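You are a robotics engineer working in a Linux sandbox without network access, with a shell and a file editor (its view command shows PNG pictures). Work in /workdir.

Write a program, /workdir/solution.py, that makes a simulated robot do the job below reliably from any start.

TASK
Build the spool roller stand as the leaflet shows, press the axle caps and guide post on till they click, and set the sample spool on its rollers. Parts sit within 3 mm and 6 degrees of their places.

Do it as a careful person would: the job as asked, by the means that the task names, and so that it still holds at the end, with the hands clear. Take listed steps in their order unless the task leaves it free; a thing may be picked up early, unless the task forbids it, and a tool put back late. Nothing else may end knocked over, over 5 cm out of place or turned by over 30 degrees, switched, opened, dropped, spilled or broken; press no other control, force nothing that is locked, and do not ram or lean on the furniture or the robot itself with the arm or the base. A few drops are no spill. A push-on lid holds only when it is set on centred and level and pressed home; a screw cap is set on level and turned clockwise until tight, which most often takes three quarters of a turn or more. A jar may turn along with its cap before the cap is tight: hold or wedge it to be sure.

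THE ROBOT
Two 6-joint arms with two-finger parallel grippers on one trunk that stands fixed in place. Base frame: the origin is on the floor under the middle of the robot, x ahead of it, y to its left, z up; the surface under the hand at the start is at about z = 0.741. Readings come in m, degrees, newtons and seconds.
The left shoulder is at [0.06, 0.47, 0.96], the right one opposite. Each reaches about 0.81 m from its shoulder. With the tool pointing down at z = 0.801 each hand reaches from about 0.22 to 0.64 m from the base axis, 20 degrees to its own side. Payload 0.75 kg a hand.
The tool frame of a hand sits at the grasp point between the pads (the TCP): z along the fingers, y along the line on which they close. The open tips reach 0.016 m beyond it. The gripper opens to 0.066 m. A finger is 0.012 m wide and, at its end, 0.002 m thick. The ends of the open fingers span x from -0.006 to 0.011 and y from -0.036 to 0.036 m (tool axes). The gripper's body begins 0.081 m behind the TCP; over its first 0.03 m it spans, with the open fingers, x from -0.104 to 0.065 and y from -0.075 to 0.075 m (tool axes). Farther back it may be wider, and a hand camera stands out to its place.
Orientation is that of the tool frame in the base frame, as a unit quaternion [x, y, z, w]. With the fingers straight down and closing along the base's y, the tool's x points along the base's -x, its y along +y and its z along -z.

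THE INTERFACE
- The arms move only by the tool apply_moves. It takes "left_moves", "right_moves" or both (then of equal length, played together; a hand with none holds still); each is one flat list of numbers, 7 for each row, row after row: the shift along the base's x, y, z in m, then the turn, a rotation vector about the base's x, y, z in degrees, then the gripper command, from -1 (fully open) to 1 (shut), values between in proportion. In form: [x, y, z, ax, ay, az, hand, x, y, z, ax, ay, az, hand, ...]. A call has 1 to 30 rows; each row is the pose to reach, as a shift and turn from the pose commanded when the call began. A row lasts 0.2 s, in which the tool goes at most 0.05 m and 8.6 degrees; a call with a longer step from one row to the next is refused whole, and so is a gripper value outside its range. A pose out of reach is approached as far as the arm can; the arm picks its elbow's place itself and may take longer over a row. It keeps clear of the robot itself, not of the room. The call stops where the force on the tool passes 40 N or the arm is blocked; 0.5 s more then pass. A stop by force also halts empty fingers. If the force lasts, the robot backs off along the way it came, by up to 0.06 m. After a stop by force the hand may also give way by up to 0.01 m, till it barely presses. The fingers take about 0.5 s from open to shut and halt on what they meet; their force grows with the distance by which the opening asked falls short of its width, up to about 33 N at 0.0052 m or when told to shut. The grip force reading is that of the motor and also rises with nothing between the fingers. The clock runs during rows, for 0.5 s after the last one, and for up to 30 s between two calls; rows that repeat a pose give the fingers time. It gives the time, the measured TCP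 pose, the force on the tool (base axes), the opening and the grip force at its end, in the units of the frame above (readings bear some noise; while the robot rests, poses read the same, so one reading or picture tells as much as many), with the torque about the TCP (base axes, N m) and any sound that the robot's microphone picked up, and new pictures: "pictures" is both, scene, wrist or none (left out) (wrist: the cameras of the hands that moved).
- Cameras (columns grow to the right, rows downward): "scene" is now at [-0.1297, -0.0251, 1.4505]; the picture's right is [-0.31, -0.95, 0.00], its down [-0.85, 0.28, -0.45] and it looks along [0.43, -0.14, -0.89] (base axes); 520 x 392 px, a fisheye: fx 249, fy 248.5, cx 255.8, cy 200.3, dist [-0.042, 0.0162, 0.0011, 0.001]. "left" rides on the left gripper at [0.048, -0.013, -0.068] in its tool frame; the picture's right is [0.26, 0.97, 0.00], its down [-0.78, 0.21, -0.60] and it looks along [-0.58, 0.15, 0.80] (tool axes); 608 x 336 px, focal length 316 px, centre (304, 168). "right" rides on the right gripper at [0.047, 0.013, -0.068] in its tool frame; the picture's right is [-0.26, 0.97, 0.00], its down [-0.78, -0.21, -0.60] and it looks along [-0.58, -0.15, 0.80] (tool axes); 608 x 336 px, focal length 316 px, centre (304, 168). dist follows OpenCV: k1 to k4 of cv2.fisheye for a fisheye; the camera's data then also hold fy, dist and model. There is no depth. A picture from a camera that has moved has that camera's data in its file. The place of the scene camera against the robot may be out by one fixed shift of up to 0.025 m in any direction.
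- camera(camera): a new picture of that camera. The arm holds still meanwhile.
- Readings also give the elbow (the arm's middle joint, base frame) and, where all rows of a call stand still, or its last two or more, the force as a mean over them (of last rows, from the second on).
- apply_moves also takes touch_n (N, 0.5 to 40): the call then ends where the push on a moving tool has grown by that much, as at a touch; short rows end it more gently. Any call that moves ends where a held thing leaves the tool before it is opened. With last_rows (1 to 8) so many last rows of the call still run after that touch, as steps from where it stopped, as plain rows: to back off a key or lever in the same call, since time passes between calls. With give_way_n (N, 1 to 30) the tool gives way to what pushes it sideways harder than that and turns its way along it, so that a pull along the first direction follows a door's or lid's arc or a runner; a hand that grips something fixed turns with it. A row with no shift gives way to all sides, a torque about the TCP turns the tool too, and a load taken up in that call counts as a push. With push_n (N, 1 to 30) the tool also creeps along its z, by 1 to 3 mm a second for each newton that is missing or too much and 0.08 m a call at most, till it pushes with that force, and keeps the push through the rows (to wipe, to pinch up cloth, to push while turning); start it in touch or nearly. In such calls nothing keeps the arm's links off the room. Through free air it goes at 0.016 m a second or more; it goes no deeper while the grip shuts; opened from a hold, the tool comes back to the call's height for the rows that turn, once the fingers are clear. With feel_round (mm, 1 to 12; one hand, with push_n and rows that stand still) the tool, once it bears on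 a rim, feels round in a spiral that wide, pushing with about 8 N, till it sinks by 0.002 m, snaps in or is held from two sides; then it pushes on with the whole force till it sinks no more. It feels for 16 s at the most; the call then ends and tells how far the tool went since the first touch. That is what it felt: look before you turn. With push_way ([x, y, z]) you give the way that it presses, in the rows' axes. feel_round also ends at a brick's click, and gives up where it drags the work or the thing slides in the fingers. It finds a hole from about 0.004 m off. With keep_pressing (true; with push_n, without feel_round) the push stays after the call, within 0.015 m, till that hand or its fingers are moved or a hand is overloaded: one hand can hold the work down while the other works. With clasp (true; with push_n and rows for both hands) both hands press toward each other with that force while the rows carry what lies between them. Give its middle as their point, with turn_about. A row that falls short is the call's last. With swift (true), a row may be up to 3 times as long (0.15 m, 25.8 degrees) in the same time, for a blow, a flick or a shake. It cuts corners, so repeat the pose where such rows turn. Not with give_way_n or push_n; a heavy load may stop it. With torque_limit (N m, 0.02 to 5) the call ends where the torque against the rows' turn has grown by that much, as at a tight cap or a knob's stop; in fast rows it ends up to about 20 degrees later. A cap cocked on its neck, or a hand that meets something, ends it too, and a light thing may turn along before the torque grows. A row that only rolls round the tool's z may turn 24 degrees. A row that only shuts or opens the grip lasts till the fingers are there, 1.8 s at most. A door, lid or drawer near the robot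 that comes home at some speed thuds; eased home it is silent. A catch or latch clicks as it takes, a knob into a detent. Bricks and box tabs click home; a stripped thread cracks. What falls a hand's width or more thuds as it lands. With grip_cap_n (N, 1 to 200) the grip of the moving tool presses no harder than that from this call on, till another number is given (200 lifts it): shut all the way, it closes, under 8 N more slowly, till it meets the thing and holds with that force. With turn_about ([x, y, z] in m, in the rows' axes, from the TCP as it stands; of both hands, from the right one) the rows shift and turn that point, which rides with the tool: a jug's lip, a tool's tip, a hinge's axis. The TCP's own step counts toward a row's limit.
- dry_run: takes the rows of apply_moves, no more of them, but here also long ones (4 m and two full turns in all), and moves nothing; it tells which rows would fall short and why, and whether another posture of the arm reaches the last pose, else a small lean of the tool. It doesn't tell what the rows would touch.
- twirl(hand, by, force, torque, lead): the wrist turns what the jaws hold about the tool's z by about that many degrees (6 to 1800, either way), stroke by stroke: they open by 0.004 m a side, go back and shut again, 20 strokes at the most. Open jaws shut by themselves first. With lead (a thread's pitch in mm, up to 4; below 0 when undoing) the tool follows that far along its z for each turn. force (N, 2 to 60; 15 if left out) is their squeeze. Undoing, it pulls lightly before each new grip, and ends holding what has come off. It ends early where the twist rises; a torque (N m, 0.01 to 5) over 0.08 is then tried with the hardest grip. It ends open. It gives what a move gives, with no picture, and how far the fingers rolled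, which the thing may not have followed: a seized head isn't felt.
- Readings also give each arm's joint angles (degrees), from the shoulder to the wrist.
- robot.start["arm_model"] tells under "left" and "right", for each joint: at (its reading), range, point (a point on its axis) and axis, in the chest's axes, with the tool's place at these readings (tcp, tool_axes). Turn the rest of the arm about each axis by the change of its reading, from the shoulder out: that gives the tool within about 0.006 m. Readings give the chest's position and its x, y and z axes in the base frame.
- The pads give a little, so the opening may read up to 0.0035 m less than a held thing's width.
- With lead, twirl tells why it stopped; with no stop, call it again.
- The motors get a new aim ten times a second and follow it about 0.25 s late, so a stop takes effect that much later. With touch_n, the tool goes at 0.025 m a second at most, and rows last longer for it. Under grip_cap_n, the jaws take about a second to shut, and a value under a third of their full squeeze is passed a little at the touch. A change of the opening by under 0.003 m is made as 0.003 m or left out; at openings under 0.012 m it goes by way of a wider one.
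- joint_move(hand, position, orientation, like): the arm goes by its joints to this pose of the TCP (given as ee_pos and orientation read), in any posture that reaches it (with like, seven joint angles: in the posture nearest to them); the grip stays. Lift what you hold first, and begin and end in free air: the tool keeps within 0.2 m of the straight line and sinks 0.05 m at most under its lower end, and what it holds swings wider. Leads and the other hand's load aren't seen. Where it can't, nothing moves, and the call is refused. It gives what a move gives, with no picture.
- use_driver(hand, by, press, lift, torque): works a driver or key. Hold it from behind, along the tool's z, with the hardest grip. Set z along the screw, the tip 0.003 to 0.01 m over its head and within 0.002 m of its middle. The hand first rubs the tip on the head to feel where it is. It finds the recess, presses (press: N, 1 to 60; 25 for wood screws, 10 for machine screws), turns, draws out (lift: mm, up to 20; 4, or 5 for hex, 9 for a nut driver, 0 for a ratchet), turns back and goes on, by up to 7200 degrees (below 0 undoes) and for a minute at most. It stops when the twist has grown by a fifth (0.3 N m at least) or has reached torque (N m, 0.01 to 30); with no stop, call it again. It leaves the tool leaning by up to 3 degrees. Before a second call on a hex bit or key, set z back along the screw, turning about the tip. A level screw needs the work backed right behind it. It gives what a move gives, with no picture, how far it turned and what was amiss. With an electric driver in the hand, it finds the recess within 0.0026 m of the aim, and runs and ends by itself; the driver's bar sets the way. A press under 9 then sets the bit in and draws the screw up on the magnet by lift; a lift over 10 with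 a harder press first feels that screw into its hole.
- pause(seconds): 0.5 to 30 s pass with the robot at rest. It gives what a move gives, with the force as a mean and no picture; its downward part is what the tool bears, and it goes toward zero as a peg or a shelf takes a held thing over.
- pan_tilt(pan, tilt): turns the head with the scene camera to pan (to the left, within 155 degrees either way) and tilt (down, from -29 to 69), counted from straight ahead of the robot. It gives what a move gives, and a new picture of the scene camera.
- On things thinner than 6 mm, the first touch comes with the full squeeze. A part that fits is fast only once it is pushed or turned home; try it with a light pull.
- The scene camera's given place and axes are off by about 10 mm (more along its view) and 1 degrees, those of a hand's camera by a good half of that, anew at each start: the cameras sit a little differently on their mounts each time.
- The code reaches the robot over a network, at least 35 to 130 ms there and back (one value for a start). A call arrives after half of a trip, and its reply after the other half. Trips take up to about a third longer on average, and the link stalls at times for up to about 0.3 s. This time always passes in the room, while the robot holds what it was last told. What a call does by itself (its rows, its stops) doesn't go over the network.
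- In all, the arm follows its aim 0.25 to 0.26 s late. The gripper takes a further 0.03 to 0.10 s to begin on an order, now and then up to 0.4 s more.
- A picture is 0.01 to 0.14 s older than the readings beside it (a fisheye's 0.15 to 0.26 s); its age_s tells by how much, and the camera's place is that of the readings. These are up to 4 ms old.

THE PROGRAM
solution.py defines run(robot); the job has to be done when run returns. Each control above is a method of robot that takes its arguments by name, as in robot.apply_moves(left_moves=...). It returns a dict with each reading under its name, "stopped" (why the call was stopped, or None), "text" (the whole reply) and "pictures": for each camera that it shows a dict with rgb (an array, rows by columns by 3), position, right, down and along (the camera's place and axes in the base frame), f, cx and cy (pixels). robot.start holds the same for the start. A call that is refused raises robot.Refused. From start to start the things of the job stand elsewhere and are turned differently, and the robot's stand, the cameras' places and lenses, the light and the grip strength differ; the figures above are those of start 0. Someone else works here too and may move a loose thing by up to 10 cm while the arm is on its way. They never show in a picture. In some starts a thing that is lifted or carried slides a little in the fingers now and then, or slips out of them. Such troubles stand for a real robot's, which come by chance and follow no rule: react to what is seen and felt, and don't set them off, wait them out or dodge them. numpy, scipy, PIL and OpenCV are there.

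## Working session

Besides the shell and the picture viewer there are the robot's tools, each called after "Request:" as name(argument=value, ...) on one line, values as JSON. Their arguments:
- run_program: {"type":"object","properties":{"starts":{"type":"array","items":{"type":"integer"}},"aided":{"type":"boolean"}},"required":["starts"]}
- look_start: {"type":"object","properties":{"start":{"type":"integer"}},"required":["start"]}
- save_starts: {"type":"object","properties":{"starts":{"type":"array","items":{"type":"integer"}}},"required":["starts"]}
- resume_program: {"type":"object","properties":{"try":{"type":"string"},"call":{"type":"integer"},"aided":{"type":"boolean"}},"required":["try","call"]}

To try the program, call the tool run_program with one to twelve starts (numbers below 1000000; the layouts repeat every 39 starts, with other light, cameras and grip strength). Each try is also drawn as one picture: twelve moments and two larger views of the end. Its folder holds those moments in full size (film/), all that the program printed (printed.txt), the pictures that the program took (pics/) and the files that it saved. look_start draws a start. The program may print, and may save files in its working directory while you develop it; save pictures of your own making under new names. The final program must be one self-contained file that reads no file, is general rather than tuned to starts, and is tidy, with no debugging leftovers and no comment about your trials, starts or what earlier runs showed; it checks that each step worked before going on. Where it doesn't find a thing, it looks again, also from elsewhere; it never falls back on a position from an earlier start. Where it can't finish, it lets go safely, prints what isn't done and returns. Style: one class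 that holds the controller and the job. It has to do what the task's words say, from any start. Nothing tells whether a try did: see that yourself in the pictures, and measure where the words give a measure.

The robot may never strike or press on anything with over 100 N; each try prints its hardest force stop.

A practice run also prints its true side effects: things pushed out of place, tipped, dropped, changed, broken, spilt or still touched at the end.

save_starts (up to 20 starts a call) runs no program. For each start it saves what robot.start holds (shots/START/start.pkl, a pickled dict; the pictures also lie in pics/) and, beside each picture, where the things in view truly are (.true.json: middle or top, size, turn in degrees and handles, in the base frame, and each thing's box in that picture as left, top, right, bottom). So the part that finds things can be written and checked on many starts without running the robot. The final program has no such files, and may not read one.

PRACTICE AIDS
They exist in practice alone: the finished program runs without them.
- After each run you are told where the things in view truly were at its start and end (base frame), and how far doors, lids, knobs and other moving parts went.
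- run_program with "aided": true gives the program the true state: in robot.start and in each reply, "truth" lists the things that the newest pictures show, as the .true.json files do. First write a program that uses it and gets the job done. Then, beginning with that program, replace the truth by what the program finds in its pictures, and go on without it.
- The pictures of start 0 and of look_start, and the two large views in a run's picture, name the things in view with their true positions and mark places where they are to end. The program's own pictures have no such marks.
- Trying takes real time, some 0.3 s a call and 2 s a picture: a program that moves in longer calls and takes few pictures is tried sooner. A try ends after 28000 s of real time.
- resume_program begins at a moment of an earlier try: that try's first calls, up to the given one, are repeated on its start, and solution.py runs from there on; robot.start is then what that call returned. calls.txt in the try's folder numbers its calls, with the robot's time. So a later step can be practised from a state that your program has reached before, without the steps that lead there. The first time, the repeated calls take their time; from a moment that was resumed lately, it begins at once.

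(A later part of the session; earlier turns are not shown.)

```bash
cd /workdir && cat src/74_handle.py
```

```text
    # ------------------------------------------------------------ handling

    def recheck(self, thing, views, prior=IN_PLACE):
        """Corrects a thing's pose from fresh views. Returns the fit, or None if the thing is not about there.

        Glints and shadows can hold a fit fast, so a poor one is begun again from poses round about.
        """
        count = 50 if thing.kind.shape.radius < 60 * MM else 4
        jolts = np.random.default_rng(0).normal(size=(count, 6)) @ inv(np.linalg.cholesky(prior))
        best = self.match(thing, views, thing.pose, prior, (8, 5, 3, 2))
        for start in [[(24, 16, 12, 8, 5, 3, 2)]] + [[(5, 3, 2), jolt] for jolt in jolts]:
            if best.support > 0.75 or best.shown < 5:
                break
            found = self.match(thing, views, thing.pose, prior, *start)
            if found.support > best.support + 0.04 and found.shown > 15:
                best = found
        if best.support > 0.5 and best.shown > 15:
            self.shift(thing, best.pose)
            return best
        return None

    def tie(self, view, thing):
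        """Corrects the place of a view's camera by a thing that it should show; tells whether it does."""
        known = thing.pose
        found = self.recheck(thing, [view])
        view.camera = known @ inv(thing.pose) @ view.camera
        self.shift(thing, known)
        return bool(found)

    def pick_station(self, thing, *gone):
        return make_station(thing.kind, thing.pose @ thing.kind.alike, LIFT, self.table,
                            self.bodies(thing, *gone) + self.fence, placed(self.group(thing)[1:], thing.pose))

    def table_station(self, thing, T):
        return make_station(thing.kind, T @ thing.kind.alike, LIFT, self.table, self.bodies(thing) + self.fence)

    def loose_parts(self):
        return [part for part in self.parts if not (part.on or part.lost)]

    def room(self, base, way=()):
        """The space that the base needs on its way to a pose, and that the axles need there."""
        return [(WORK_ROOM, base)] * (self.done < AXLES_DONE) + [(FOOTPRINT, T) for T in way]

    def in_the_way(self, room):
        return [part for part in self.loose_parts()
                if any(collide(shape, T, part.kind.shape, part.pose, 0) for shape, T in room)]

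    def stand(self, stage, base):
        """The bodies of the stand on a base at this pose once so many steps are done, and the others that stay."""
        built = [(BASE.shape, base)] + [(step.kind.shape, base @ step.seat) for step in STEPS[:stage]]
        return built, self.bodies(self.base, *self.parts[:stage], *self.in_the_way(self.room(base))) + self.fence

    def seat_station(self, number, base):
        """Where a step's part is let go, on a base at this pose. A hand that is weak there costs more."""
        step, (built, around) = STEPS[number], self.stand(number + 1, base)
        station = make_station(step.kind, base @ pose(step.way * step.short) @ step.seat @ step.kind.freedom,
                               base[:3, :3] @ step.way * (step.depth + RUN_UP - step.short), self.table, around,
                               built[:-1])
        for costs, side in zip(station.costs, HANDS if step.holds else ()):
            costs += (26 / thrust(step, base, side)) ** 5
        return station

    def backing(self, number, base, pusher):
        """How the other hand holds the base against a pusher's hand, or None."""
        return choose_touch(HANDS[pusher == 'left'], STEPS[number].holds, base, sum(self.stand(number + 1, base), []),
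                            self.table)

    def pressing(self, number, base):
        """The best hand and grip for pressing a step's part home, and one of its ratchets if it has any; or None."""
        ratchets = STEPS[number].ratchets if number >= self.done else ()
        plans, obstacles = [], sum(self.stand(max(number, self.done) + 1, base), [])
        for (side, other), grip in product((HANDS, HANDS[::-1]), STEPS[number].presses):
            plan = choose_touch(side, [grip], base, obstacles, self.table)
            if plan:
                plan.ratchet = choose_touch(other, ratchets, base, obstacles, self.table,
                                            [body for T in plan.way for body in hand_bodies(T, grip.opening)])
                plan.cost += plan.ratchet.cost if plan.ratchet else 0
                if plan.ratchet or not ratchets:
                    plans.append(plan)
        return min(plans, key=lambda plan: plan.cost, default=None)

    def step_station(self, number, base):
        """A step's seat, with the cost of holding the base added where it has to be held."""
        station = self.seat_station(number, base)
        for costs, side in zip(station.costs, HANDS if STEPS[number].holds else ()):
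            backing = self.backing(number, base, side)
            costs += backing.cost if backing else np.inf
        return station

    def approach(self, arm, tool):
        """Goes in along the fingers from just behind a tool pose."""
        arm.engaged = True
        self.glide(arm, tool @ pose(-Z * 18 * MM), within=1.2 * MM)
        self.glide(arm, tool @ pose(-Z * 2 * MM), stride=9 * MM)
        self.glide(arm, tool, within=0.7 * MM)

    def close_on(self, arm, thing, grip):
        self.approach(arm, thing.pose @ grip.tool)
        self.set_fingers(arm, 0)
        if not -4 * MM < arm.width - grip.width < 2 * MM:
            self.release(arm)
            raise RuntimeError(f'the fingers missed the {thing.kind.name}')

    def seize(self, thing, *targets):
        """Takes hold of a thing with a grip that also serves these stations; returns the arm and the last pose."""
        for _ in range(4):
            if thing.lost:
                self.refind(thing)
            plan = choose_grip(self.pick_station(thing), *targets)
            if not plan:
                break
            arm = self.arms[plan.side]
            self.shift(thing, plan.poses[0])
            self.park(self.other(arm))
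            self.set_fingers(arm, plan.grip.opening)
            self.travel(arm, thing.pose @ plan.grip.tool @ BACK_OFF)
            view = self.look(arm)
            for member in [thing.on] * (thing.on not in (None, self.base)) + [thing]:
                if not self.recheck(member, [view]):
                    self.refind(member)
                    break
            else:
                if norm(gap(plan.poses[0], thing.pose)[:3]) < 8 * MM:
                    self.close_on(arm, thing, plan.grip)
                    arm.load, arm.grip, arm.source, thing.on = thing, plan.grip, (thing.pose, thing.on), None
                    return arm, plan.poses[-1]
        raise RuntimeError(f'the {thing.kind.name} cannot be gripped')

    def lift(self, arm, way=Z):
        for length in 4 * MM, LIFT[2] - 4 * MM:
            self.glide(arm, pose(way * length) @ arm.pose, free=False)
        self.check_grip(arm)

    def gauge(self, thing, views, prior):
        """Corrects a thing's pose by one view after the other; tells whether any of them shows it."""
        seen = False
        for view in views:
            found = self.recheck(thing, [view], prior)
            if found:
                seen, prior = True, inv(inv(prior + found.information) + inv(BETWEEN_HANDS))
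        return seen

    def check_grip(self, arm):
        if arm.width < arm.grip.width - 4 * MM:
            raise RuntimeError(f'the {arm.load.kind.name} slipped out of the fingers')

    def inspect(self, arm, views):
        """Measures how the load really lies in the fingers; tells whether the views show it."""
        self.check_grip(arm)
        prior = certainty((1.5, 0.5, 1.5, 2, 5, 1.5), arm.load.pose, arm.pose @ pose(FINGERTIPS))
        return bool(self.recheck(arm.load, views, prior) or self.gauge(arm.load, views, prior))

    def holding_at(self, arm, T):
        """The tool pose that brings the load to a pose."""
        return T @ inv(arm.load.pose) @ arm.pose

    def release(self, arm):
        """Lets go of whatever the fingers hold or bear on, and draws them back."""
        self.ease_off()
        arm.load = None
        if arm.width > 2 * MM:
            self.set_fingers(arm, min(OPEN, round(arm.width / MM + 9)))
        self.glide(arm, arm.pose @ BACK_OFF, stride=16 * MM)
        arm.engaged = False

    def set_down(self, arm, T, on=None):
        """Puts the load down on the table or on a rack."""
        thing = arm.load
        self.travel(arm, self.holding_at(arm, pose(LIFT) @ T))
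        self.inspect(arm, [self.look(arm)])
        self.glide(arm, self.holding_at(arm, pose(Z * (15 if on else 4) * MM) @ T), within=MM)
        self.glide(arm, self.holding_at(arm, pose(-Z * MM) @ T), stride=6 * MM, free=False)
        self.release(arm)
        self.shift(thing, T)
        thing.on = on

    def move_to_spot(self, thing, T):
        """Sets a thing down elsewhere on the table."""
        arm, goal = self.seize(thing, self.table_station(thing, T))
        self.lift(arm)
        self.set_down(arm, goal)
        self.confirm(thing)

    def confirm(self, thing):
        """Looks whether a thing on the table is where it should be, and else searches for it."""
        if thing.lost or not self.recheck(thing, [self.view_of(thing.pose[:3, 3], 0.13 + thing.kind.shape.radius)], ON_TABLE):
            self.refind(thing)

    def line_up(self, arm, step, seat):
        """Hovers the load before its seat and measures both with the cameras of both hands."""
        tool = self.holding_at(arm, self.base.pose @ seat)
        way, sight = self.base.pose[:3, :3] @ step.way, tool[:3, :3] @ (FINGERTIPS - arm.mount[:3, 3])
        hover = pose(way * (step.depth + RUN_UP)) @ tool
        self.travel(arm, hover @ BACK_OFF)
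        wide = self.look(arm)
        self.glide(arm, hover)
        second = self.view_of(apply(arm.load.pose, step.nose) - way * RUN_UP,
                              0.16 + step.kind.shape.radius, np.cross([way, -way], sight),
                              hand_bodies(tool, OPEN) + hand_bodies(tool @ BACK_OFF, OPEN))
        own = self.look(arm)
        if not self.gauge(self.base, [second, wide, own], IN_PLACE):
            raise RuntimeError('the base does not show where it should be')
        seen = self.inspect(arm, [own] + [second] * self.tie(second, self.base))
        if not seen or step.kind is AXLE and abs(arm.load.pose[:3, 0] @ arm.pose[:3, 2]) > 5.5 * DEG:
            raise RuntimeError(f'the {step.kind.name} lies askew in the fingers')

    def hold_base(self, backing):
        """Grips the base and presses it onto the table; returns the arm that does."""
        arm = self.arms[backing.side]
        self.reach_for(arm, backing.grip)
        self.close_on(arm, self.base, backing.grip)
        arm.stay = arm.q
        self.brace(arm, -Z * HOLD_DOWN)
        return arm

    def reach_for(self, arm, grip):
        """Brings an empty hand before a grip on the stand, and sees from there just where the stand is."""
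        if not self.other(arm).engaged:
            self.park(self.other(arm))
        self.set_fingers(arm, grip.opening)
        self.travel(arm, self.base.pose @ grip.tool @ BACK_OFF)
        if not self.recheck(self.base, [self.look(arm)]):
            raise RuntimeError('the base does not show where it should be')

    def brace(self, arm, force):
        """Has a hand that rests on the stand bear on it with a force."""
        arm.push = wrench(force)
        self.hop(arm, self.command(arm, arm.stay, 0))

    def jolt(self, arm, force):
        """Adds a force to the hand's push for a moment."""
        beyond = arm.aim + lead(arm.side, arm.q, wrench(force)) + sag(arm.side, arm.q)
        self.send(arm, [beyond, arm.aim])

    def feed(self, arm, step, home, end, limit, helper=None):
        """Pushes a step's part in till it is so far out, snaps or sticks; returns how far out it is then.

        Home is the tool's pose on the base with the part in its seat. The soft arm would swerve if it were
        just sent beyond what stops it, so slow going is turned into a straight push, up to a limit in newtons.
        """
        def place(out):
            given = apply(helper.pose - forward(helper.side, helper.stay), FINGERTIPS) * [1, 1, 0] if helper else 0
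            return pose(given) @ self.base.pose @ withdrawn(step, out) @ home

        way = self.base.pose[:3, :3] @ step.way
        out = least = apply(arm.pose - place(0), FINGERTIPS) @ way
        force, stride, trim, stalls = 0, MM, np.zeros(3), 0
        while out > end and not self.clicked and stalls < (9 if helper and limit > 12 else 1):
            try:
                if helper:
                    self.brace(helper, min(0.8 * force, strength(helper.side, helper.pose[:3, 3], way) - 1) * way
                               - Z * HOLD_DOWN)
                arm.push = wrench(-way * force)
                self.drive(arm, inverse(arm.side, pose(trim) @ place(out - stride)), free=False)
                if stalls and force >= limit:
                    self.jolt(arm, -way * min(4 + 2 * stalls, 12))
            except RuntimeError:
                if arm.load:
                    self.check_grip(arm)
                force, stalls = 0.6 * force, stalls + 1
            gain = apply(place(out) - arm.pose, FINGERTIPS) @ way
            out -= gain
            aside = apply(arm.pose - place(out), FINGERTIPS)
            print('dbg feed', f'{force:.0f}{"j" * bool(stalls and force >= limit)}:{out / MM:.1f}', *[(self.base.pose[:3, :3].T @ aside / MM).round(1)[1:]] * int(norm(aside) > 1.5 * MM))
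            if norm(aside) > 12 * MM:
                break
            least, stalls = (out, 0) if out < least - MM else (least, stalls + (force >= limit))
            trim = np.clip(trim - 0.3 * aside * (gain < 4 * MM), -3 * MM, 3 * MM)
            force = np.clip(force + np.clip(2 - gain / MM, -3, 2), 0, limit)
            stride = np.clip(gain, 0.5 * MM, 2 * MM)
        return out

    def hook(self, plan):
        """Sets a fingertip down on a roller behind its far flange, and bears on it; returns the arm that does."""
        arm, way = self.arms[plan.side], self.base.pose[:3, 0]
        self.reach_for(arm, plan.grip)
        self.approach(arm, self.base.pose @ plan.grip.tool)
        arm.stay = arm.q
        self.brace(arm, 15 * np.cross(way, np.cross(arm.pose[:3, 2], way)))
        return arm

    def ratchet(self, arm):
        """Draws a far bearing onto the axle by its play in the pocket; tells whether the fingers caught it."""
        opening = arm.opening
        self.set_fingers(arm, 4)
        caught = arm.width > 8 * MM
        self.set_fingers(arm, opening)
        self.brace(arm, arm.push[:3])
        return caught

    def press_axle(self, plan, out):
        """Shuts the fingers on an axle's head like a vice till they get no further; returns the way that is left.

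        The hand follows as they close. They can push the axle through one tight bearing, but not through
        two at once, so they take turns with the other hand's ratchet.
        """
        arm, grip, helper, stalls = self.arms[plan.side], plan.grip, plan.ratchet and self.hook(plan.ratchet), 0
        self.reach_for(arm, grip)
        self.approach(arm, self.base.pose @ grip.at(min(out, (OPEN - 3) * MM - grip.shut)))
        while out > -6 * MM and stalls < (4 if out > -MM else 2):
            before, hardest = arm.width, arm.opening < arm.width / MM - 10.5
            if not hardest:
                self.set_fingers(arm, arm.opening - 3.2)
            elif not (helper and self.ratchet(helper)):
                break
            out = arm.width - grip.shut
            self.drive(arm, inverse(arm.side, self.base.pose @ grip.at(out)), free=False)
            stalls = stalls + hardest if before - arm.width < 0.25 * MM else 0
            print('dbg vice', 'r' * int(hardest), round(self.reply[arm.side + '_grip_force']), round(out / MM, 1))
        arm.push = wrench(-Z * 6)
        self.drive(arm, inverse(arm.side, pose(-Z * 1.5 * MM) @ arm.pose), free=False)
        self.set_fingers(arm, arm.width / MM - 2.5)
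        self.release(arm)
        if helper:
            self.release(helper)
        return max(out + 2 * MM, 0)

    def press_cap(self, plan):
        """Squeezes a cap toward the roller's flange, harder and harder till it clicks."""
        arm, shut = self.hook(plan), plan.grip.shut
        while not self.clicked and arm.opening > shut / MM - 14 and arm.width > shut - 4 * MM:
            self.set_fingers(arm, arm.opening - 3.2)
            print('dbg vice', round(self.reply[arm.side + '_grip_force']), round((arm.width - plan.grip.shut) / MM, 1))
        if arm.width < shut - 4 * MM:
            self.ease_off()
            self.glide(arm, arm.pose @ pose(-Z * 15 * MM), free=False)
        elif not self.clicked:
            self.brace(arm, 1.5 * arm.push[:3] + 10 * self.base.pose[:3, 0])
        self.release(arm)

    def press_down(self, step, plan, out):
        """Presses on top of a part with shut fingers, till it clicks or sinks no further."""
        arm = self.arms[plan.side]
        self.reach_for(arm, plan.grip)
        self.approach(arm, self.base.pose @ pose(Z * out) @ plan.grip.tool)
        self.feed(arm, step, plan.grip.tool, -12 * MM, 32 if step.kind is POST else 16)
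        self.release(arm)

    def press_home(self, number, out):
        """Presses a step's part, which stands so far out of its seat, all the way in."""
        step, plan = STEPS[number], self.pressing(number, self.base.pose)
        if not plan:
            raise RuntimeError(f'no hand can press the {step.kind.name} home')
        self.parts[number].presses, left = self.parts[number].presses + 1, 0
        if step.kind is AXLE:
            left = self.press_axle(plan, out)
        elif step.kind is CAP:
            self.press_cap(plan)
        else:
            self.press_down(step, plan, out)
        self.parts[number].pose[:3, 3] = apply(self.base.pose, step.seat[:3, 3] + step.way * left)

    def ease_off(self):
        """Takes the push off both hands where they are."""
        holds = [(arm, arm.q, arm.push) for arm in self.arms.values() if arm.push.any()]
        for share, (arm, q, push) in product((0.8, 0.6, 0.4, 0.2, 0), holds):
            arm.push = push * share
            self.drive(arm, q, free=False)

    def advance(self, arm, step, seat, out, **how):
        """Moves the load till it is so far out of its seat; tells whether it got about there."""
        T = self.base.pose @ withdrawn(step, out) @ seat
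        self.glide(arm, self.holding_at(arm, T), focus=apply(T, step.nose), **how)
        return (inv(self.base.pose) @ arm.load.pose - seat)[:3, 3] @ step.way < max(out + 3.5 * MM, step.short + 5 * MM)

    def offer(self, arm, step, seat):
        """Brings the load's nose exactly before the mouth of its seat."""
        self.advance(arm, step, seat, step.depth + RUN_UP - 2 * MM, within=1.2 * MM)
        self.advance(arm, step, seat, step.depth + 2 * MM, stride=3 * MM, within=0.7 * MM)

    def slip_in(self, arm, number, seat):
        """Puts a load that needs no force into its seat and lets go; tells whether it went in.

        Where it comes to stand on the rim, it is slid a little to each side.
        """
        step = STEPS[number]
        asides = [pose(2.2 * MM * np.cross(step.way, axis)) for axis in (0 * X, Y, -Y, X + Z, -X - Z)]
        self.offer(arm, step, seat)
        for out in np.linspace(step.depth, step.short - MM, 5)[1:]:
            aside = next((T for T in asides if self.advance(arm, step, T @ seat, out, free=False)), None)
            if aside is None:
                self.advance(arm, step, seat, step.depth + RUN_UP, stride=4 * MM, free=False)
                return False
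            seat = aside @ seat
        arm.load.on = self.base
        self.release(arm)
        return True

    def thread(self, arm, number, seat):
        """Pushes an axle through the near bearing and the roller, and lets go; tells whether it found the bore."""
        step, known = STEPS[number], self.base.pose
        backing = self.backing(number, known, arm.side)
        if not backing:
            raise RuntimeError('no hand can hold the base')
        helper = self.hold_base(backing)
        self.shift(self.base, known)
        self.recheck(self.base, [self.look(arm)], SLID)
        axle, home = arm.load, self.holding_at(arm, seat)
        if not axle.on:
            self.offer(arm, step, seat)
            if self.feed(arm, step, home, step.depth - 5 * MM, 5, helper) < step.depth - 2.5 * MM:
                axle.on = self.base
        if axle.on:
            out = self.feed(arm, step, home, step.short + MM, min(24, thrust(step, known, arm.side)), helper)
            axle.pose, arm.load = self.base.pose @ pose(step.way * out) @ seat, None
            self.release(arm)
        else:
            self.ease_off()
            self.advance(arm, step, seat, step.depth + RUN_UP, stride=4 * MM, free=False)
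        self.release(helper)
        return bool(axle.on)

    def put_in(self, number):
        """Fetches a step's part and brings it into its seat; where it snags, measures anew and tries again."""
        step, thing = STEPS[number], self.parts[number]
        if thing.on is not self.base:
            self.bring_within_reach(thing, self.step_station(number, self.base.pose))
        known = self.base.pose
        arm, goal = self.seize(thing, self.step_station(number, known))
        seat, seated = pose(step.seat[:3, 3], twist(inv(known) @ goal)[3:]), arm.source[1] is self.base
        begun = seated and step.kind is AXLE
        if begun:
            thing.on = self.base
        else:
            self.lift(arm, known[:3, :3] @ step.way if seated else Z)
        for _ in range(3):
            if not begun:
                self.line_up(arm, step, seat)
            if (self.thread if step.kind is AXLE else self.slip_in)(arm, number, seat):
                return
        raise RuntimeError(f'the {step.kind.name} does not go in')

    def seating(self, number):
        """Sees how far a step's part stands out of its seat. Infinite if it is not in line with it."""
        step, thing = STEPS[number], self.parts[number]
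        tail, T = -0.6 * step.nose, inv(self.base.pose) @ thing.pose
        if step.kind is AXLE:
            T = withdrawn(step, T[0, 3] - step.seat[0, 3], -7) @ frame(step.seat[:3, 3], T[:3, 2] * (Y + Z), np.cross(T[:3, 2], X))
        if thing.on is self.base and self.lies_in(thing, self.base, T, tail):
            T = inv(self.base.pose) @ thing.pose
            offset, askew = apply(T - step.seat, tail), norm(np.cross(T[:3, 0], X))
            print('seat', number, (offset / MM).round(1), round(askew / DEG, 1))
            if norm(np.cross(offset, step.way)) < (7 if step.short else 2.7) * MM and askew < 12 * DEG:
                return offset @ step.way
        return np.inf
```

```bash
cd /workdir && cat src/76_job.py; cat tools/hook.py; cat build.sh; cat tools/resume.py; cat tools/ed.py
```

```text
    # ------------------------------------------------------------ the job

    def supply(self, number):
        """Where a step's part will be picked up when its turn comes, with the least that this costs."""
        station = self.pick_station(self.parts[number], self.base, *self.parts[:number])
        choose_grip(station)
        station.least = grip_costs(station).min()
        return station

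    def effort(self, number, base, supply, limit):
        """How awkward a step is on a base at this pose, beyond picking up its part. Exact only below a limit."""
        step = STEPS[number]
        unpropped = (overhang(self.outline, (base @ step.seat)[:, 3]) / (7 * MM)) ** 2
        plan = choose_grip(self.step_station(number, base), supply, limit=limit + supply.least - unpropped)
        if plan and step.caught:
            press = self.pressing(number, base)
            return unpropped + max(plan.cost - supply.least, press.cost) if press else np.inf
        return unpropped + plan.cost - supply.least if plan else np.inf

    def best_way(self, numbers, limit):
        """The slideway to where the hardest of these steps is easiest, and its cost; None unless below a limit."""
        supplies = {n: self.supply(n) for n in sorted(numbers, key=lambda n: STEPS[n].kind not in (AXLE, CAP))}
        supplies = {n: supply for n, supply in supplies.items() if supply.least < np.inf}
        fixed = self.bodies(self.base, *self.loose_parts())
        spots = [self.base.pose, *free_spots(BASE, self.outline, fixed + self.fence, self.table, 0.02, turns(Z, 24))]
        tolls = np.array([len(self.in_the_way(self.room(T))) + 0.3 * norm(gap(self.base.pose, T)) for T in spots])
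        tolls[1:] += 1.2
        worst, best = np.zeros(len(spots)), None
        for (k, T), (n, supply) in product(enumerate(spots), supplies.items()):
            if worst[k] + tolls[k] < limit:
                worst[k] = max(worst[k], grip_costs(supply, self.seat_station(n, T)).min() - supply.least)
        for k in np.argsort(worst + tolls):
            for n, supply in supplies.items():
                if worst[k] + tolls[k] < limit:
                    worst[k] = max(worst[k], self.effort(n, spots[k], supply, limit - tolls[k]))
            if worst[k] + tolls[k] < limit:
                way = slideway(self.base.pose, spots[k], fixed) if k else []
                if way is not None:
                    limit, best = worst[k] + tolls[k] - 0.1, way
        return best, limit

    def bring_within_reach(self, thing, target, keep_out=()):
        """Sets a thing down where a second grip can take it to a target, if no one grip serves or it must make room."""
        source = self.pick_station(thing)
        direct = not keep_out and choose_grip(source, target)
        limit, best = direct.cost - 3 if direct else np.inf, None
        if limit < grip_costs(source).min() + grip_costs(target).min():
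            return
        spots = free_spots(thing.kind, self.outline, self.bodies(thing), self.table, 0.02, turns(Z, 12))
        stops = [self.table_station(thing, T) for T in spots
                 if not any(collide(shape, U, thing.kind.shape, T, 12 * MM) for shape, U in keep_out)]
        for stop in sorted(stops, key=lambda stop: grip_costs(source, stop).min() + grip_costs(stop, target).min()):
            onward = grip_costs(stop, target).min()
            first = onward < limit and choose_grip(source, stop, limit=limit - onward)
            second = first and choose_grip(stop, target, limit=limit - first.cost)
            if second:
                limit, best = first.cost + second.cost - 0.2, stop
        if best:
            self.move_to_spot(thing, best.poses[0])

    def make_room(self, base, way=()):
        """Puts aside the loose parts that hinder the base on its way to a pose, or the work there."""
        room = self.room(base, way)
        for part in self.in_the_way(room):
            if way or part is not self.parts[self.done]:
                self.bring_within_reach(part, self.seat_station(self.parts.index(part), base), room)

    def slide_base(self, way):
        """Slides the base along, with a new grip wherever the last one gets awkward."""
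        stations = [self.table_station(self.base, T) for T in way]
        while stations:
            source = self.pick_station(self.base)
            count = next(count for count in range(len(stations), 0, -1)
                         if count == 1 or choose_grip(source, *stations[:count], limit=2 + 1.5 * count))
            arm, _ = self.seize(self.base, *stations[:count])
            for T in [self.base.pose] + [station.poses[0] for station in stations[:count]]:
                self.glide(arm, self.holding_at(arm, pose(Z * 1.5 * MM) @ T), stride=40 * MM, free=False)
                self.check_grip(arm)
            self.glide(arm, pose(-Z * 1.5 * MM) @ arm.pose, free=False)
            self.release(arm)
            self.confirm(self.base)
            del stations[:count]

    def stage_base(self):
        """Puts the base where the hands can do all the steps that remain, or else the next ones."""
        way, limit = [], 30
        tolls = {self.done + 1: 10, AXLES_DONE - 2: 7, AXLES_DONE: 2.5, len(STEPS): 0}
        for end in [end for end in tolls if end > self.done]:
            found, cost = self.best_way(range(self.done, end), limit - tolls[end])
            if found is not None:
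                way, limit = found, cost + tolls[end]
        if way:
            self.make_room(way[-1], way)
            self.slide_base(way)

    def restore(self, numbers):
        """Presses those of these steps' parts home again that have worked out of their seats."""
        for number in numbers:
            out = self.seating(number)
            self.parts[number].on, self.parts[number].lost = self.base, False
            if (1.2 if STEPS[number].kind is AXLE else 2) * MM < out < np.inf:
                self.press_home(number, out)

    def mount(self, number):
        """Looks at how far a step has got and does the next thing that it needs; tells whether it is done."""
        step, thing = STEPS[number], self.parts[number]
        if thing.lost and not self.clicked:
            self.refind(thing)
        out = self.seating(number)
        if step.kind in (CAP, POST) and self.clicked:
            thing.on, thing.lost = self.base, False
            return True
        if step.kind not in (CAP, POST) and out < 2.5 * MM:
            return True
        if self.effort(number, self.base.pose, self.supply(number), 6) > 6:
            self.stage_base()
        self.make_room(self.base.pose)
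        if thing.presses or step.kind is SPOOL and thing.on is not self.base:
            self.restore(step.relies)
        if out > step.caught:
            self.put_in(number)
        else:
            self.press_home(number, out)
        return False

    def free_hands(self):
        """Gets both hands clear after a mishap. A part that is still carried goes back where it came from."""
        for arm in sorted(self.arms.values(), key=lambda arm: bool(arm.load)):
            thing = arm.load
            if thing and not thing.on:
                if arm.width > arm.grip.width - 4 * MM:
                    self.set_down(arm, *arm.source)
                else:
                    thing.lost = True
            if arm.engaged:
                self.release(arm)

    def persist(self, action, tries):
        """Repeats an action while it reports that it is not through, clearing up after each mishap."""
        trouble = None
        for _ in range(tries):
            try:
                if trouble:
                    self.free_hands()
                if trouble and self.parts:
                    self.confirm(self.base)
                trouble = None
                if action() is not False:
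                    return
            except (RuntimeError, self.robot.Refused) as error:
                trouble = error
                print('trouble:', self.done, error)
        raise RuntimeError(trouble or 'it does not go home')

    def prepare(self):
        self.persist(self.survey, 3)
        self.persist(self.stage_base, 4)
        self.persist(partial(self.calibrate_arms, 0.2, 0.08, 4), 2)

    def stand_back(self):
        self.free_hands()
        for arm in self.arms.values():
            self.park(arm)

    def build(self):
        try:
            self.prepare()
            while self.done < len(STEPS):
                self.persist(partial(self.mount, self.done), 11)
                self.done, self.clicked = self.done + 1, False
        except RuntimeError as error:
            print('Not mounted:', ', '.join(step.kind.name for step in STEPS[self.done:]), '-', error)
        try:
            self.persist(self.stand_back, 3)
        except RuntimeError as error:
            print('Not clear: the hands -', error)


def run(robot):
    Builder(robot).build()


# ======== DEV HOOK
import pickle, time, traceback, sys
np.set_printoptions(precision=2, suppress=True, linewidth=200)
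U6 = np.repeat([MM, DEG], 3)
TN = {'roller stand base': BASE, 'bearing rack': BEARING_RACK, 'axle rack': AXLE_RACK, 'filament guide post': POST, 'black axle cap': CAP,
      'blue bearing': BEARING, 'flanged roller': ROLLER, 'steel axle': AXLE, 'small sample spool': SPOOL}
EV = []; CALLS = []; FITS = []; DRV = []; LAST = Record(truth=None, t=0)
def ev(*a): EV.append(f'{len(CALLS):4d} {LAST.t:6.1f} ' + ' '.join(str(x) for x in a))
class Tap:
    def __init__(s, r): s.r = r; s.start = LAST.start; s.Refused = r.Refused
    def __getattr__(s, n):
        def f(**k):
            try: r = getattr(s.r, n)(**k)
            except s.Refused as e: CALLS.append((n, None, str(e))); ev('REFUSED', e); raise
            CALLS.append((n, None, r)); LAST.t = r.get('time', LAST.t)
            if n == 'camera': tr = r.get('truth'); LAST.truth = tr['things'] if isinstance(tr, dict) else tr
            for l in r['text'].split('\n'):
                if not l.startswith('stops so far') and any(w in l.lower() for w in ('sound', 'click', 'thud', 'reach', 'stop', 'heard', 'clear')): ev('TEXT', l[:200])
            return r
        return f
def terr(kind, T):
    c = [t for t in LAST.truth or [] if TN.get(t['name']) is kind]
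    if not c: return ''
    t = min(c, key=lambda t: norm(np.array(t['centre']) - T[:3, 3])); p = np.array(t['centre'])
    if kind in (BASE, BEARING_RACK, AXLE_RACK): p[2] = t['foot_top_z'][0]
    return f"err{((T[:3,3]-p)*1000).round(1)} yaw {np.arctan2(T[1,0],T[0,0])/DEG:.0f}/{t['yaw']} tilt {t['tilt']}"
STATES = {}
KINDS = {k.name: k for k in TN.values()}
def snap(b):
    import io
    class P(pickle.Pickler):
        def persistent_id(s, o): return 'L' if o is LEAFLET else o.name if isinstance(o, Record) and hasattr(o, 'grips') else None
    f = io.BytesIO(); P(f).dump({k: v for k, v in vars(b).items() if k not in ('robot', 'reply', 'heard')}); return f.getvalue()
def unsnap(b, data):
    import io
    class P(pickle.Unpickler):
        def persistent_load(s, n): return LEAFLET if n == 'L' else KINDS[n]
    fresh = b.arms; vars(b).update(P(io.BytesIO(data)).load())
    for t in b.things: t.presses = 0
    for h in HANDS: b.arms[h].push = np.zeros(6); vars(b.arms[h]).update({k: v for k, v in vars(fresh[h]).items() if k not in vars(b.arms[h])})
def instrument():
    m0, d0, l0 = Builder.match, Builder.drive, Builder.look
    def look(s, arm):
        v = l0(s, arm); v.call = len(CALLS) - 1; v.side = arm.side; v.tool = arm.pose; v.width = arm.width; return v
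    def match(s, thing, views, guess, *a, **k):
        f = m0(s, thing, views, guess, *a, **k); who = sys._getframe(1).f_code.co_name
        if len(a) > 2: return f
        FITS.append(dict(n=thing.number, views=[(v.call, v.side, v.camera, v.tool, v.width) for v in views], guess=guess, pose=f.pose, a=a, k=k, table=s.table, hands={h: (x.pose, x.width) for h, x in s.arms.items()},
                         things=[(t.kind.name, t.pose, t.on.number if t.on else None, t.lost) for t in s.things]))
        ev('fit' if who != 'sightings' else 'sfit', len(FITS) - 1, who, thing.kind.name, f'{f.support:.2f}/{f.shown:.0f}', 'd', (gap(guess, f.pose) / U6).round(1), terr(thing.kind, f.pose)); return f
    def drive(s, a, q, free=True):
        q0 = a.q; d0(s, a, q, free); h = a.side
        DRV.append((len(CALLS), h, free, q0, q, a.q, np.c_[a.bias, a.drag], a.push.copy(), a.aim + a.offset, sys._getframe(2).f_code.co_name, s.reply[h + '_contact_force'], a.width))
    r0 = Builder.recheck
    def recheck(s, thing, views, *a):
        g, n, k = thing.pose, len(EV), len(FITS); f = r0(s, thing, views, *a); del EV[n:], FITS[k + 1:]
        if f: FITS[k]['pose'] = f.pose
        ev('fit', k, sys._getframe(1).f_code.co_name[:4], thing.kind.name, *([f'{f.support:.2f}/{f.shown:.0f}', 'd', (gap(g, f.pose) / U6).round(1), terr(thing.kind, f.pose)] if f else ['NONE'])); return f
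    Builder.recheck = recheck
    Builder.match, Builder.drive, Builder.look = match, drive, look
    def wrap(n):
        f0 = getattr(Builder, n)
        def f(s, *a, **k):
            if n == 'press_home': STATES.setdefault(f'p{a[0]}', (len(CALLS), snap(s)))
            if n == 'mount': STATES.setdefault(a[0], (len(CALLS), snap(s)))
            ev('>', n, *[x.kind.name if hasattr(x, 'kind') else x.side if hasattr(x, 'side') else x for x in a if isinstance(x, (Record, int, float)) and not hasattr(x, 'tool')]); r = f0(s, *a, **k)
            if n == 'close_on': ev('width', round(a[0].width*1000,1), 'grasp err', (twist(inv(a[1].pose @ a[2].tool) @ a[0].pose) / U6).round(1))
            if n == 'calibrate_arms': ev('cal', s.table, *[x.offset / DEG for x in s.arms.values()], terr(BASE, s.base.pose))
            return r
        setattr(Builder, n, f)
    for n in WRAP:
        if hasattr(Builder, n): wrap(n)
WRAP = 'find refind calibrate_arms seize close_on release mount free_hands move_to_spot press_home tamp line_up verify slide_base stage_base'.split()
def dump():
    open('ev.txt', 'w').write('\n'.join(EV) + '\n')
    pickle.dump(dict(calls=CALLS, fits=FITS, drv=DRV, states=STATES, start=LAST.start), open('log.pkl', 'wb'))
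_print = print
def print(*a):
    ev('PRINT', *a)
    if not str(a[0]).startswith(('short', 'seat', 'dbg')): _print(*a) if len(sys.argv) > 99 or str(a[0]).startswith(("EXC", "trouble", "Not")) or a[1:2] == ("calls",) else 0
_run = run
def run(robot):
    instrument(); LAST.start = robot.start; t0 = time.time()
    import threading, ctypes; me = threading.get_ident()
    def dog():
        n, t = 0, time.time()
        while time.time() - t < 900 and time.time() - t0 < 9000:
            time.sleep(5)
            if len(CALLS) != n: n, t = len(CALLS), time.time()
        ctypes.pythonapi.PyThreadState_SetAsyncExc(ctypes.c_ulong(me), ctypes.py_object(TimeoutError))
    threading.Thread(target=dog, daemon=True).start()
    if 'RESUME' in globals():
        Builder.prepare = lambda b: unsnap(b, RESUME)
        LAST.start = dict(robot.pause(seconds=0.5), pictures={h: robot.camera(camera=h)['pictures'][h] for h in HANDS})
    try: _run(Tap(robot))
    except Exception as e: print('EXC', repr(e), [f'{x.name}:{x.lineno}' for x in traceback.extract_tb(e.__traceback__) if x.name != 'f'][2:])
    finally: print(len(CALLS), 'calls', sum(c[0] == 'camera' for c in CALLS), 'pics', LAST.t, 's; real', round(time.time() - t0)); dump()
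#!/bin/sh
cd /workdir; if [ "$1" = final ]; then cat src/[0-9]*.py > solution.py; else cat src/[0-9]*.py $1 tools/hook.py > solution.py; fi; python3 -c "import solution"; rm -rf __pycache__
# resume.py RUN step [extra.py]: builds a solution.py that carries on from that step
import sys,glob,pickle,os
d=sorted(glob.glob(f'/workdir/runs/{sys.argv[1]}*'),key=len)[0]; L=pickle.load(open(d+'/log.pkl','rb')); k=sys.argv[2]; n,data=L['states'][int(k) if k.isdigit() else k]
last=int(open(d+'/calls.txt').read().split('\n')[-2].split()[0]); n=last-sum(not isinstance(c[2],str) for c in L['calls'][n:])
open('/tmp/res.py','w').write(f'\n\nRESUME = {data!r}\n'+''.join(open(f).read() for f in sys.argv[3:])); os.system('/workdir/build.sh /tmp/res.py'); print(os.path.basename(d),'call',n)
import glob,re
def _find(a):
    F=[f for f in sorted(glob.glob('/workdir/src/*.py')) if a in open(f).read()]
    assert len(F)==1 and open(F[0]).read().count(a)==1,(F,a[:70]); return F[0],open(F[0]).read()
def sub(a,b):
    f,s=_find(a); open(f,'w').write(s.replace(a,b))
def fn(name,b):
    """replace a whole function or method (b may be empty or hold several)"""
    f,s=_find(f'def {name}('); m=re.search(rf'^( *)def {name}\(.*\n(?:(?:\1 .*)?\n)*',s,re.M); old=m.group(0); tail=old[len(old.rstrip('\n')):]
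    open(f,'w').write(s.replace(old,b.strip('\n')+tail if b else ''))
def fsub(f,a,b):
    s=open(f).read(); assert a in s,a[:70]; open(f,'w').write(s.replace(a,b))
```

```bash
cd /workdir && cat tools/x18.py tools/axset.py tools/ov.sh tools/ev.py tools/tru.py tools/pics.py; ls runs | tail -12; df -h . | tail -1
```

```text
_press = Builder.press_home
def tru(b, arm, y):
    b.look(arm); T = LAST.truth; B = [t for t in T if t['name'] == 'roller stand base'][0]; o = ''
    F = inv(pose([*B['centre'][:2], B['foot_top_z'][0]], Z * B['yaw'] * DEG))
    for n, x in ('black axle cap', -52), ('steel axle', 0), ('blue bearing', -36), ('flanged roller', 0):
        P = [np.r_[apply(F, t['centre']) / MM - [0, y, 24], t['tilt'] - 90] for t in T if t['name'] == n]
        if P: o += n[-3:] + str(min(P, key=lambda p: norm(p[:3] - X * x)).round())
    return o
def press_home(self, number, out, ratchets=()):
    step = STEPS[number]; y = step.seat[1, 3] / MM
    step.presses = flange_vices(y, -58.5, RAD)
    plan = self.pressing(number, self.base.pose, ()); arm, grip = self.arms[plan.side], plan.grip; eye = self.other(arm)
    self.park(arm); p = apply(self.base.pose, np.array([-48, y, 28]) * MM); tools, costs = self.viewpoints(eye, p, .11)
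    costs -= 14 * abs(unit((tools @ eye.mount)[:, :3, 3] - p) @ plan.way[0][:3, 0])
    print('dbg eye', self.go_first(eye, p, tools, costs, [b for T in plan.way for b in hand_bodies(T, OPEN)]), (grip.tool[:3, 2]).round(2))
    self.reach_for(arm, grip); self.approach(arm, self.base.pose @ grip.at(out))
    def log(s): print('dbg', s, round(self.reply[arm.side + '_grip_force']), round((arm.width - grip.shut) / MM, 1), (apply(inv(self.base.pose) @ arm.pose, FINGERTIPS) / MM).round(1), tru(self, eye, y))
    log('A'); arm.stay, way = arm.q, self.base.pose[:3, :3] @ step.way; snaps = self.snaps
    self.brace(arm, DOWN * np.cross(way, np.cross(arm.pose[:3, 2], way))); log('B')
    while self.snaps == snaps and arm.opening > grip.shut / MM - 11:
        self.set_fingers(arm, arm.opening - 3.2); log('C')
    if MORE:
        self.set_fingers(arm, 4); log('D'); self.robot.pause(seconds=3); log('D')
    self.set_fingers(arm, grip.opening); self.release(arm); log('E')
    raise KeyError
Builder.press_home = press_home
# collects the in-hand axle sights with their truth
exec(open('/workdir/tools/replay.py').read()); S=[]
for d in sorted(glob.glob('/workdir/runs/09[48]_start*')+glob.glob('/workdir/runs/1*_start*')):
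    run=d.split('/')[-1]; L=load(run)
    for l in open(d+'/ev.txt'):
        e=l.split()
        if e[2:3]==['fit'] and e[4:6]==['insp','axle'] and e[6]!='cap' and len(L['fits'][int(e[3])]['views'])>=2:
            b,t,V,F=restore(L,int(e[3])); T=sum([(lambda x:x['things'] if isinstance(x,dict) else x or [])(L['calls'][v[0]][2].get('truth')) for v in F['views']],[])
            B=[x for x in T if x['name']=='roller stand base']; A=[x for x in T if x['name']=='steel axle']
            if not(A and B): continue
            A=min(A,key=lambda x:norm(x['centre']-F['guess'][:3,3])); B=B[0]
            c=np.array(A['centre'])-[*B['centre'][:2],B['foot_top_z'][0]]+b.base.pose[:3,3]
            S.append(dict(name=f"{run.replace('_start','_')}:{e[3]}",views=V,guess=F['guess'],pose=F['pose'],tool=F['views'][0][3],base=b.base.pose,c=c,tilt=A['tilt'],ft=A['foot_top_z'],others=[b.bodies(t)+v.hand for v in V]))
pickle.dump(S,open('/tmp/axset.pkl','wb')); print(len(S))
#!/bin/sh
# overview of a run
python3 /workdir/tools/ev.py $1 ${2:-0} ${3:-9999} '^(> press|> line_up|> refind|> move_to|> slide|> seize axle a|PRINT (seat|trouble|dbg vice)|TEXT (heard|stop))' | grep -v 'trouble: [0-9]* stopped' | cut -c1-64 | sed 's/^[0-9]* dbg vice /v/; s/^\(v.*\) \[.*/\1/; s/> line_up \(.\).*/L\1/; s/> press_home \([0-9]*\).*/P\1/; s/> seize.*/S/; s/^[0-9]* seat /s/; s/ *$//; s/TEXT //; s/stopped.*(\(.\).* hand): the/\1/; s/trouble: [0-9]* /!/; s/the //g' | awk '/^v/{n++;l=$0;next} {if(n)printf "%dx%s;",n,l; n=0; printf "%s;",$0}'; echo
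import sys,glob,re
d=sorted(glob.glob(f'/workdir/runs/{sys.argv[1]}*'),key=len)[0]; lo,hi=(int(sys.argv[2]),int(sys.argv[3])) if len(sys.argv)>3 else (0,10**6); pat=sys.argv[4] if len(sys.argv)>4 else '^(?!sfit)'
for l in open(d+'/ev.txt'):
    p=l.split(None,2)
    if len(p)<3 or not p[0].isdigit() or not lo<=int(p[0])<=hi or not re.search(pat,p[2]): continue
    s=re.sub(r'\s+',' ',p[2]).replace('PRINT ','').replace('recheck ','').replace('[ ','[').replace(' ]',']'); s=re.sub(r'-?0\.(?=[ \]])','0',s); s=re.sub(r'(\d)\.0?(?=[ \]])',r'\1',s); s=re.sub(r'(?<!\d)0\.','.',s); s=re.sub(r'^fit ','f',s); s=s.replace(' tilt 0 ',' ')
    if 'y' not in sys.argv[5:]: s=re.sub(r' yaw \S+','',s)
    print(p[0],s[:230])
# tru.py RUN lo hi y: true places in the stand's frame at each picture
import sys,glob,pickle,numpy as np
d=sorted(glob.glob(f'/workdir/runs/{sys.argv[1]}*'),key=len)[0]; L=pickle.load(open(d+'/log.pkl','rb')); y=float(sys.argv[4]); last=''
for i in range(int(sys.argv[2]),min(int(sys.argv[3]),len(L['calls']))):
    n,_,r=L['calls'][i]
    if n!='camera': continue
    T=r['truth']; T=T['things'] if isinstance(T,dict) else T; B=[t for t in T if t['name']=='roller stand base']
    if not B: continue
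    B=B[0]; a=np.radians(B['yaw']); R=np.array([[np.cos(a),np.sin(a),0],[-np.sin(a),np.cos(a),0],[0,0,1]]); o=f"B{B['centre'][:2]}{B['yaw']:.0f}/{B['tilt']}"
    for t in T:
        p=R@(np.array(t['centre'])-[*B['centre'][:2],B['foot_top_z'][0]])*1000-[0,y,24]
        if abs(p[1])<30 and abs(p[0])<130 and t is not B and 'rack' not in t['name']: o+=f" {t['name'].split()[-1][:3]}({p[0]:.0f} {p[1]:.0f} {p[2]:.0f} y{(t['yaw']-B['yaw'])%180-90:.0f} t{t['tilt']-90})"
    if o!=last: print(i,o)
    last=o
# usage: pics.py RUN cols scale idx... (picture order index; a-b ranges)
exec(open('/workdir/tools/dev.py').read())
d=sorted(glob.glob(f'/workdir/runs/{sys.argv[1]}*'),key=len)[0]; L=pickle.load(open(d+'/log.pkl','rb'))
P=[(i,c[2]) for i,c in enumerate(L['calls']) if c[0]=='camera']; ims=[]
for a in sys.argv[4:]:
    lo,hi=(a.split('-')*2)[:2]
    for i,r in P:
        if int(lo)<=i<=int(hi):
            (n,p),=r['pictures'].items(); im=p['rgb'][...,::-1]; im=cv2.resize(im if n=='scene' else im[::-1,::-1],None,fx=float(sys.argv[3]),fy=float(sys.argv[3]),interpolation=cv2.INTER_AREA)
            cv2.putText(im,f'{i}{n[0]}',(3,14),0,.5,(0,0,255),1); ims.append(im)
mont(ims,int(sys.argv[2]))
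095_start6
096_start6
097_start6
098_start0
098_start1
098_start12
098_start18
098_start25
098_start3
098_start8
098_start9
fake12_
/dev/vda        252G  7.5G   74G  10% /
```

```bash
cd /workdir && for r in 18 1 8 3 0 12 25; do echo == $r; grep -A3 "close_on.*axle$" runs/098_start$r/ev.txt | grep -E "width|trouble" | cut -c1-110; done
```

```text
== 18
 681 1058.6 width 13.3 grasp err [ 0.7  0.1  0.   0.1  0.6 -0.6]
1247 1767.5 width 13.3 grasp err [-0.  -0.  -0.1  0.3  0.8 -0. ]
== 1
 662  987.9 width 12.8 grasp err [ 0.1  0.3  0.4 -0.4 -0.1 -0.1]
1145 1541.0 width 12.8 grasp err [ 0.3  0.2  0.   0.1 -0.2  0.3]
1387 1800.8 width 12.8 grasp err [-0.2 -0.   0.1 -0.2  0.   0.4]
1631 2063.6 width 12.8 grasp err [-0.7  0.8  0.1 -0.2 -0.3 -0. ]
== 8
 590  930.3 width 13.3 grasp err [-0.7  0.5  0.1 -0.2 -0.1 -0.2]
== 3
 658 1016.4 width 12.9 grasp err [-0.3 -0.1  0.  -0.1 -0.3  0. ]
 894 1258.0 width 12.9 grasp err [ 0.1 -0.3  0.4  0.1  0.1 -0.1]
1123 1494.2 width 12.9 grasp err [ 1.3 -0.6  0.3  0.1 -0.   0.1]
1724 2405.3 width 12.9 grasp err [-1.1  1.5 -0.8 -1.1 -0.9  0.2]
2129 2797.5 width 12.9 grasp err [-0.8  0.9 -0.8 -0.5 -0.6 -0.1]
2301 3042.2 width 13.3 grasp err [ 0.4  0.3  0.1  0.1  0.3 -0. ]
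2538 3304.0 width 13.3 grasp err [ 0.3  0.1 -0.1  0.2  0.1 -0.1]
2855 3737.2 width 12.9 grasp err [-0.4  0.2 -0.2  0.1  0.   0.3]
3087 3998.7 width 12.9 grasp err [-0.   0.1  0.3  0.1  0.1  0.1]
3196 4154.9 width 12.9 grasp err [-0.   1.1 -0.5  0.1  0.1  0.1]
3201 4159.3 PRINT trouble: 7 stopped (right hand): the held thing left the tool; the commanded pose is now the
== 0
 607  961.9 width 13.0 grasp err [-0.2  0.4  0.1  0.   0.1 -0.3]
 610  964.6 PRINT trouble: 6 stopped (right hand): the held thing left the tool; the commanded pose is now the
 644 1019.1 width 13.0 grasp err [-1.   0.3 -0.5  0.2  0.5 -0.1]
 654 1027.7 PRINT trouble: 6 no camera gets a view of the place
 688 1063.4 width 13.0 grasp err [-0.2  0.9 -0.9 -0.1 -0.  -0. ]
 913 1280.2 width 12.8 grasp err [ 0.4 -0.8  0.3  0.4  0.1 -0.1]
1354 1632.5 width 12.8 grasp err [-0.1 -0.1  0.4  0.1  0.1  0.1]
1476 1772.2 width 12.8 grasp err [ 0.2  0.3  0.6 -0.5 -0.1  0. ]
1728 2193.2 width 13.0 grasp err [-0.3  0.4 -0.2  0.3  0.6  0. ]
1908 2362.5 width 12.8 grasp err [ 0.  -0.2  0.3  0.   0.2  0.1]
2002 2465.1 width 12.8 grasp err [-0.1  0.2 -0.4 -0.   0.1  0.2]
2081 2555.8 width 13.0 grasp err [-0.3  0.  -0.3  0.  -0.  -0.2]
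2164 2649.7 width 12.8 grasp err [-0.3 -0.4  0.1  0.7  0.1 -0.1]
2236 2735.4 width 12.8 grasp err [-0.7  0.1 -0.3  0.4  0.   0.1]
2312 2824.8 width 13.0 grasp err [-0.   0.4  0.1  0.1 -0.1  0.2]
2382 2908.7 width 12.8 grasp err [-0.6 -0.5  0.4  0.1 -0.2 -0.1]
2450 2990.3 width 13.0 grasp err [-0.6 -1.   1.   0.8  0.2 -0. ]
== 12
 609  953.5 width 12.6 grasp err [ 0.4  0.7 -0.1 -0.1  0.2  0.4]
1261 1684.3 width 12.9 grasp err [-0.2  0.1 -0.2 -0.  -0.   0. ]
== 25
 671 1058.7 width 13.0 grasp err [-0.2  0.7 -0.  -0.3 -0.1 -0.1]
1254 1805.7 width 13.0 grasp err [ 0.9  0.5 -0.3 -0.1  0.2 -0.2]
1257 1808.8 PRINT trouble: 7 stopped (right hand): the held thing left the tool; the commanded pose is now the
1292 1861.4 width 13.0 grasp err [-0.4  0.2 -1.1 -0.1  0.   0.3]
```

```bash
cd /workdir && cat tools/fd.sh; for r in 3 0; do echo == $r; python3 tools/ev.py 098_start$r 600 3300 '^(> seize axle$|> line_up|PRINT (seat|trouble|dbg feed))' | awk '/dbg feed/{if(!n)f=$4; n++; l=$4; next} {if(n)printf "[%dx %s..%s] ",n,f,l; n=0; $1=($2==">" && $3=="seize")?"\n"$1:""; printf "%s;",substr($0,1,60)}' | sed 's/> line_up/L/g; s/> seize axle/S/; s/trouble: //g; s/stopped//g; s/the //g' | cut -c1-420; done
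```

```text
#!/bin/sh
# compact feed / vice log
python3 /workdir/tools/ev.py $1 ${2:-0} ${3:-9999} '^(PRINT|TEXT|REF)' | cut -c1-60 | sed 's/^[0-9]* dbg feed //; s/^[0-9]* dbg vice /v/; s/^[0-9]* REFUSED.*/R/; s/ \[/(/; s/\] */)/; s/ *$//; s/TEXT stopped//; s/ hand//; s/the //g' | tr '\n' ';'; echo
== 3
 L left roller; seat 5 [.3 .2 .1] .4; L right axle;[6x 0:95.7..5:94]  L right axle;[6x 0:95.5..5:93.1]  L right axle;[6x 0:95.2..5:93.5]  6 axle does not go in; L right axle;[6x 0:95.7..5:93.7]  L right axle;[6x 0:95.2..5:93.9]  L right axle;[6x 0:96.4..5:93.4]  6 axle does not go in; L right axle;[5x 0:94.1..5:93.6]  L right axle;[52x 0:94.5..17:17.2]  seat 6 [18 -.7 .7] 1.5; seat 6 [0 -.7 .4] .7; L right axle;[107x
== 0
 6  (right hand): held thing left to; L right axle; 6 no camera gets a view of place; L right axle;[55x 0:96.7..24j:81.6]  seat 6 [82.8 -.1 -8.2] 5.9;[105x 0:82.8..17:18.9]  seat 6 [24.3 -.1 -.9] 1.3;[13x 0:24..21:18.4]  seat 6 [21 -.1 -.2] .7;[6x 0:19.9..9:18.9]  seat 6 [20.6 -.1 -.1] .4; seat 6 [-.1 -.7 .5] .5; L right axle;[44x 0:95.8..22:18.5]  seat 7 [21.7 -.5 .3] 1.9;[14x 0:21.2..24:18.9]  seat 7 [20.9 -.2 -.1]
```

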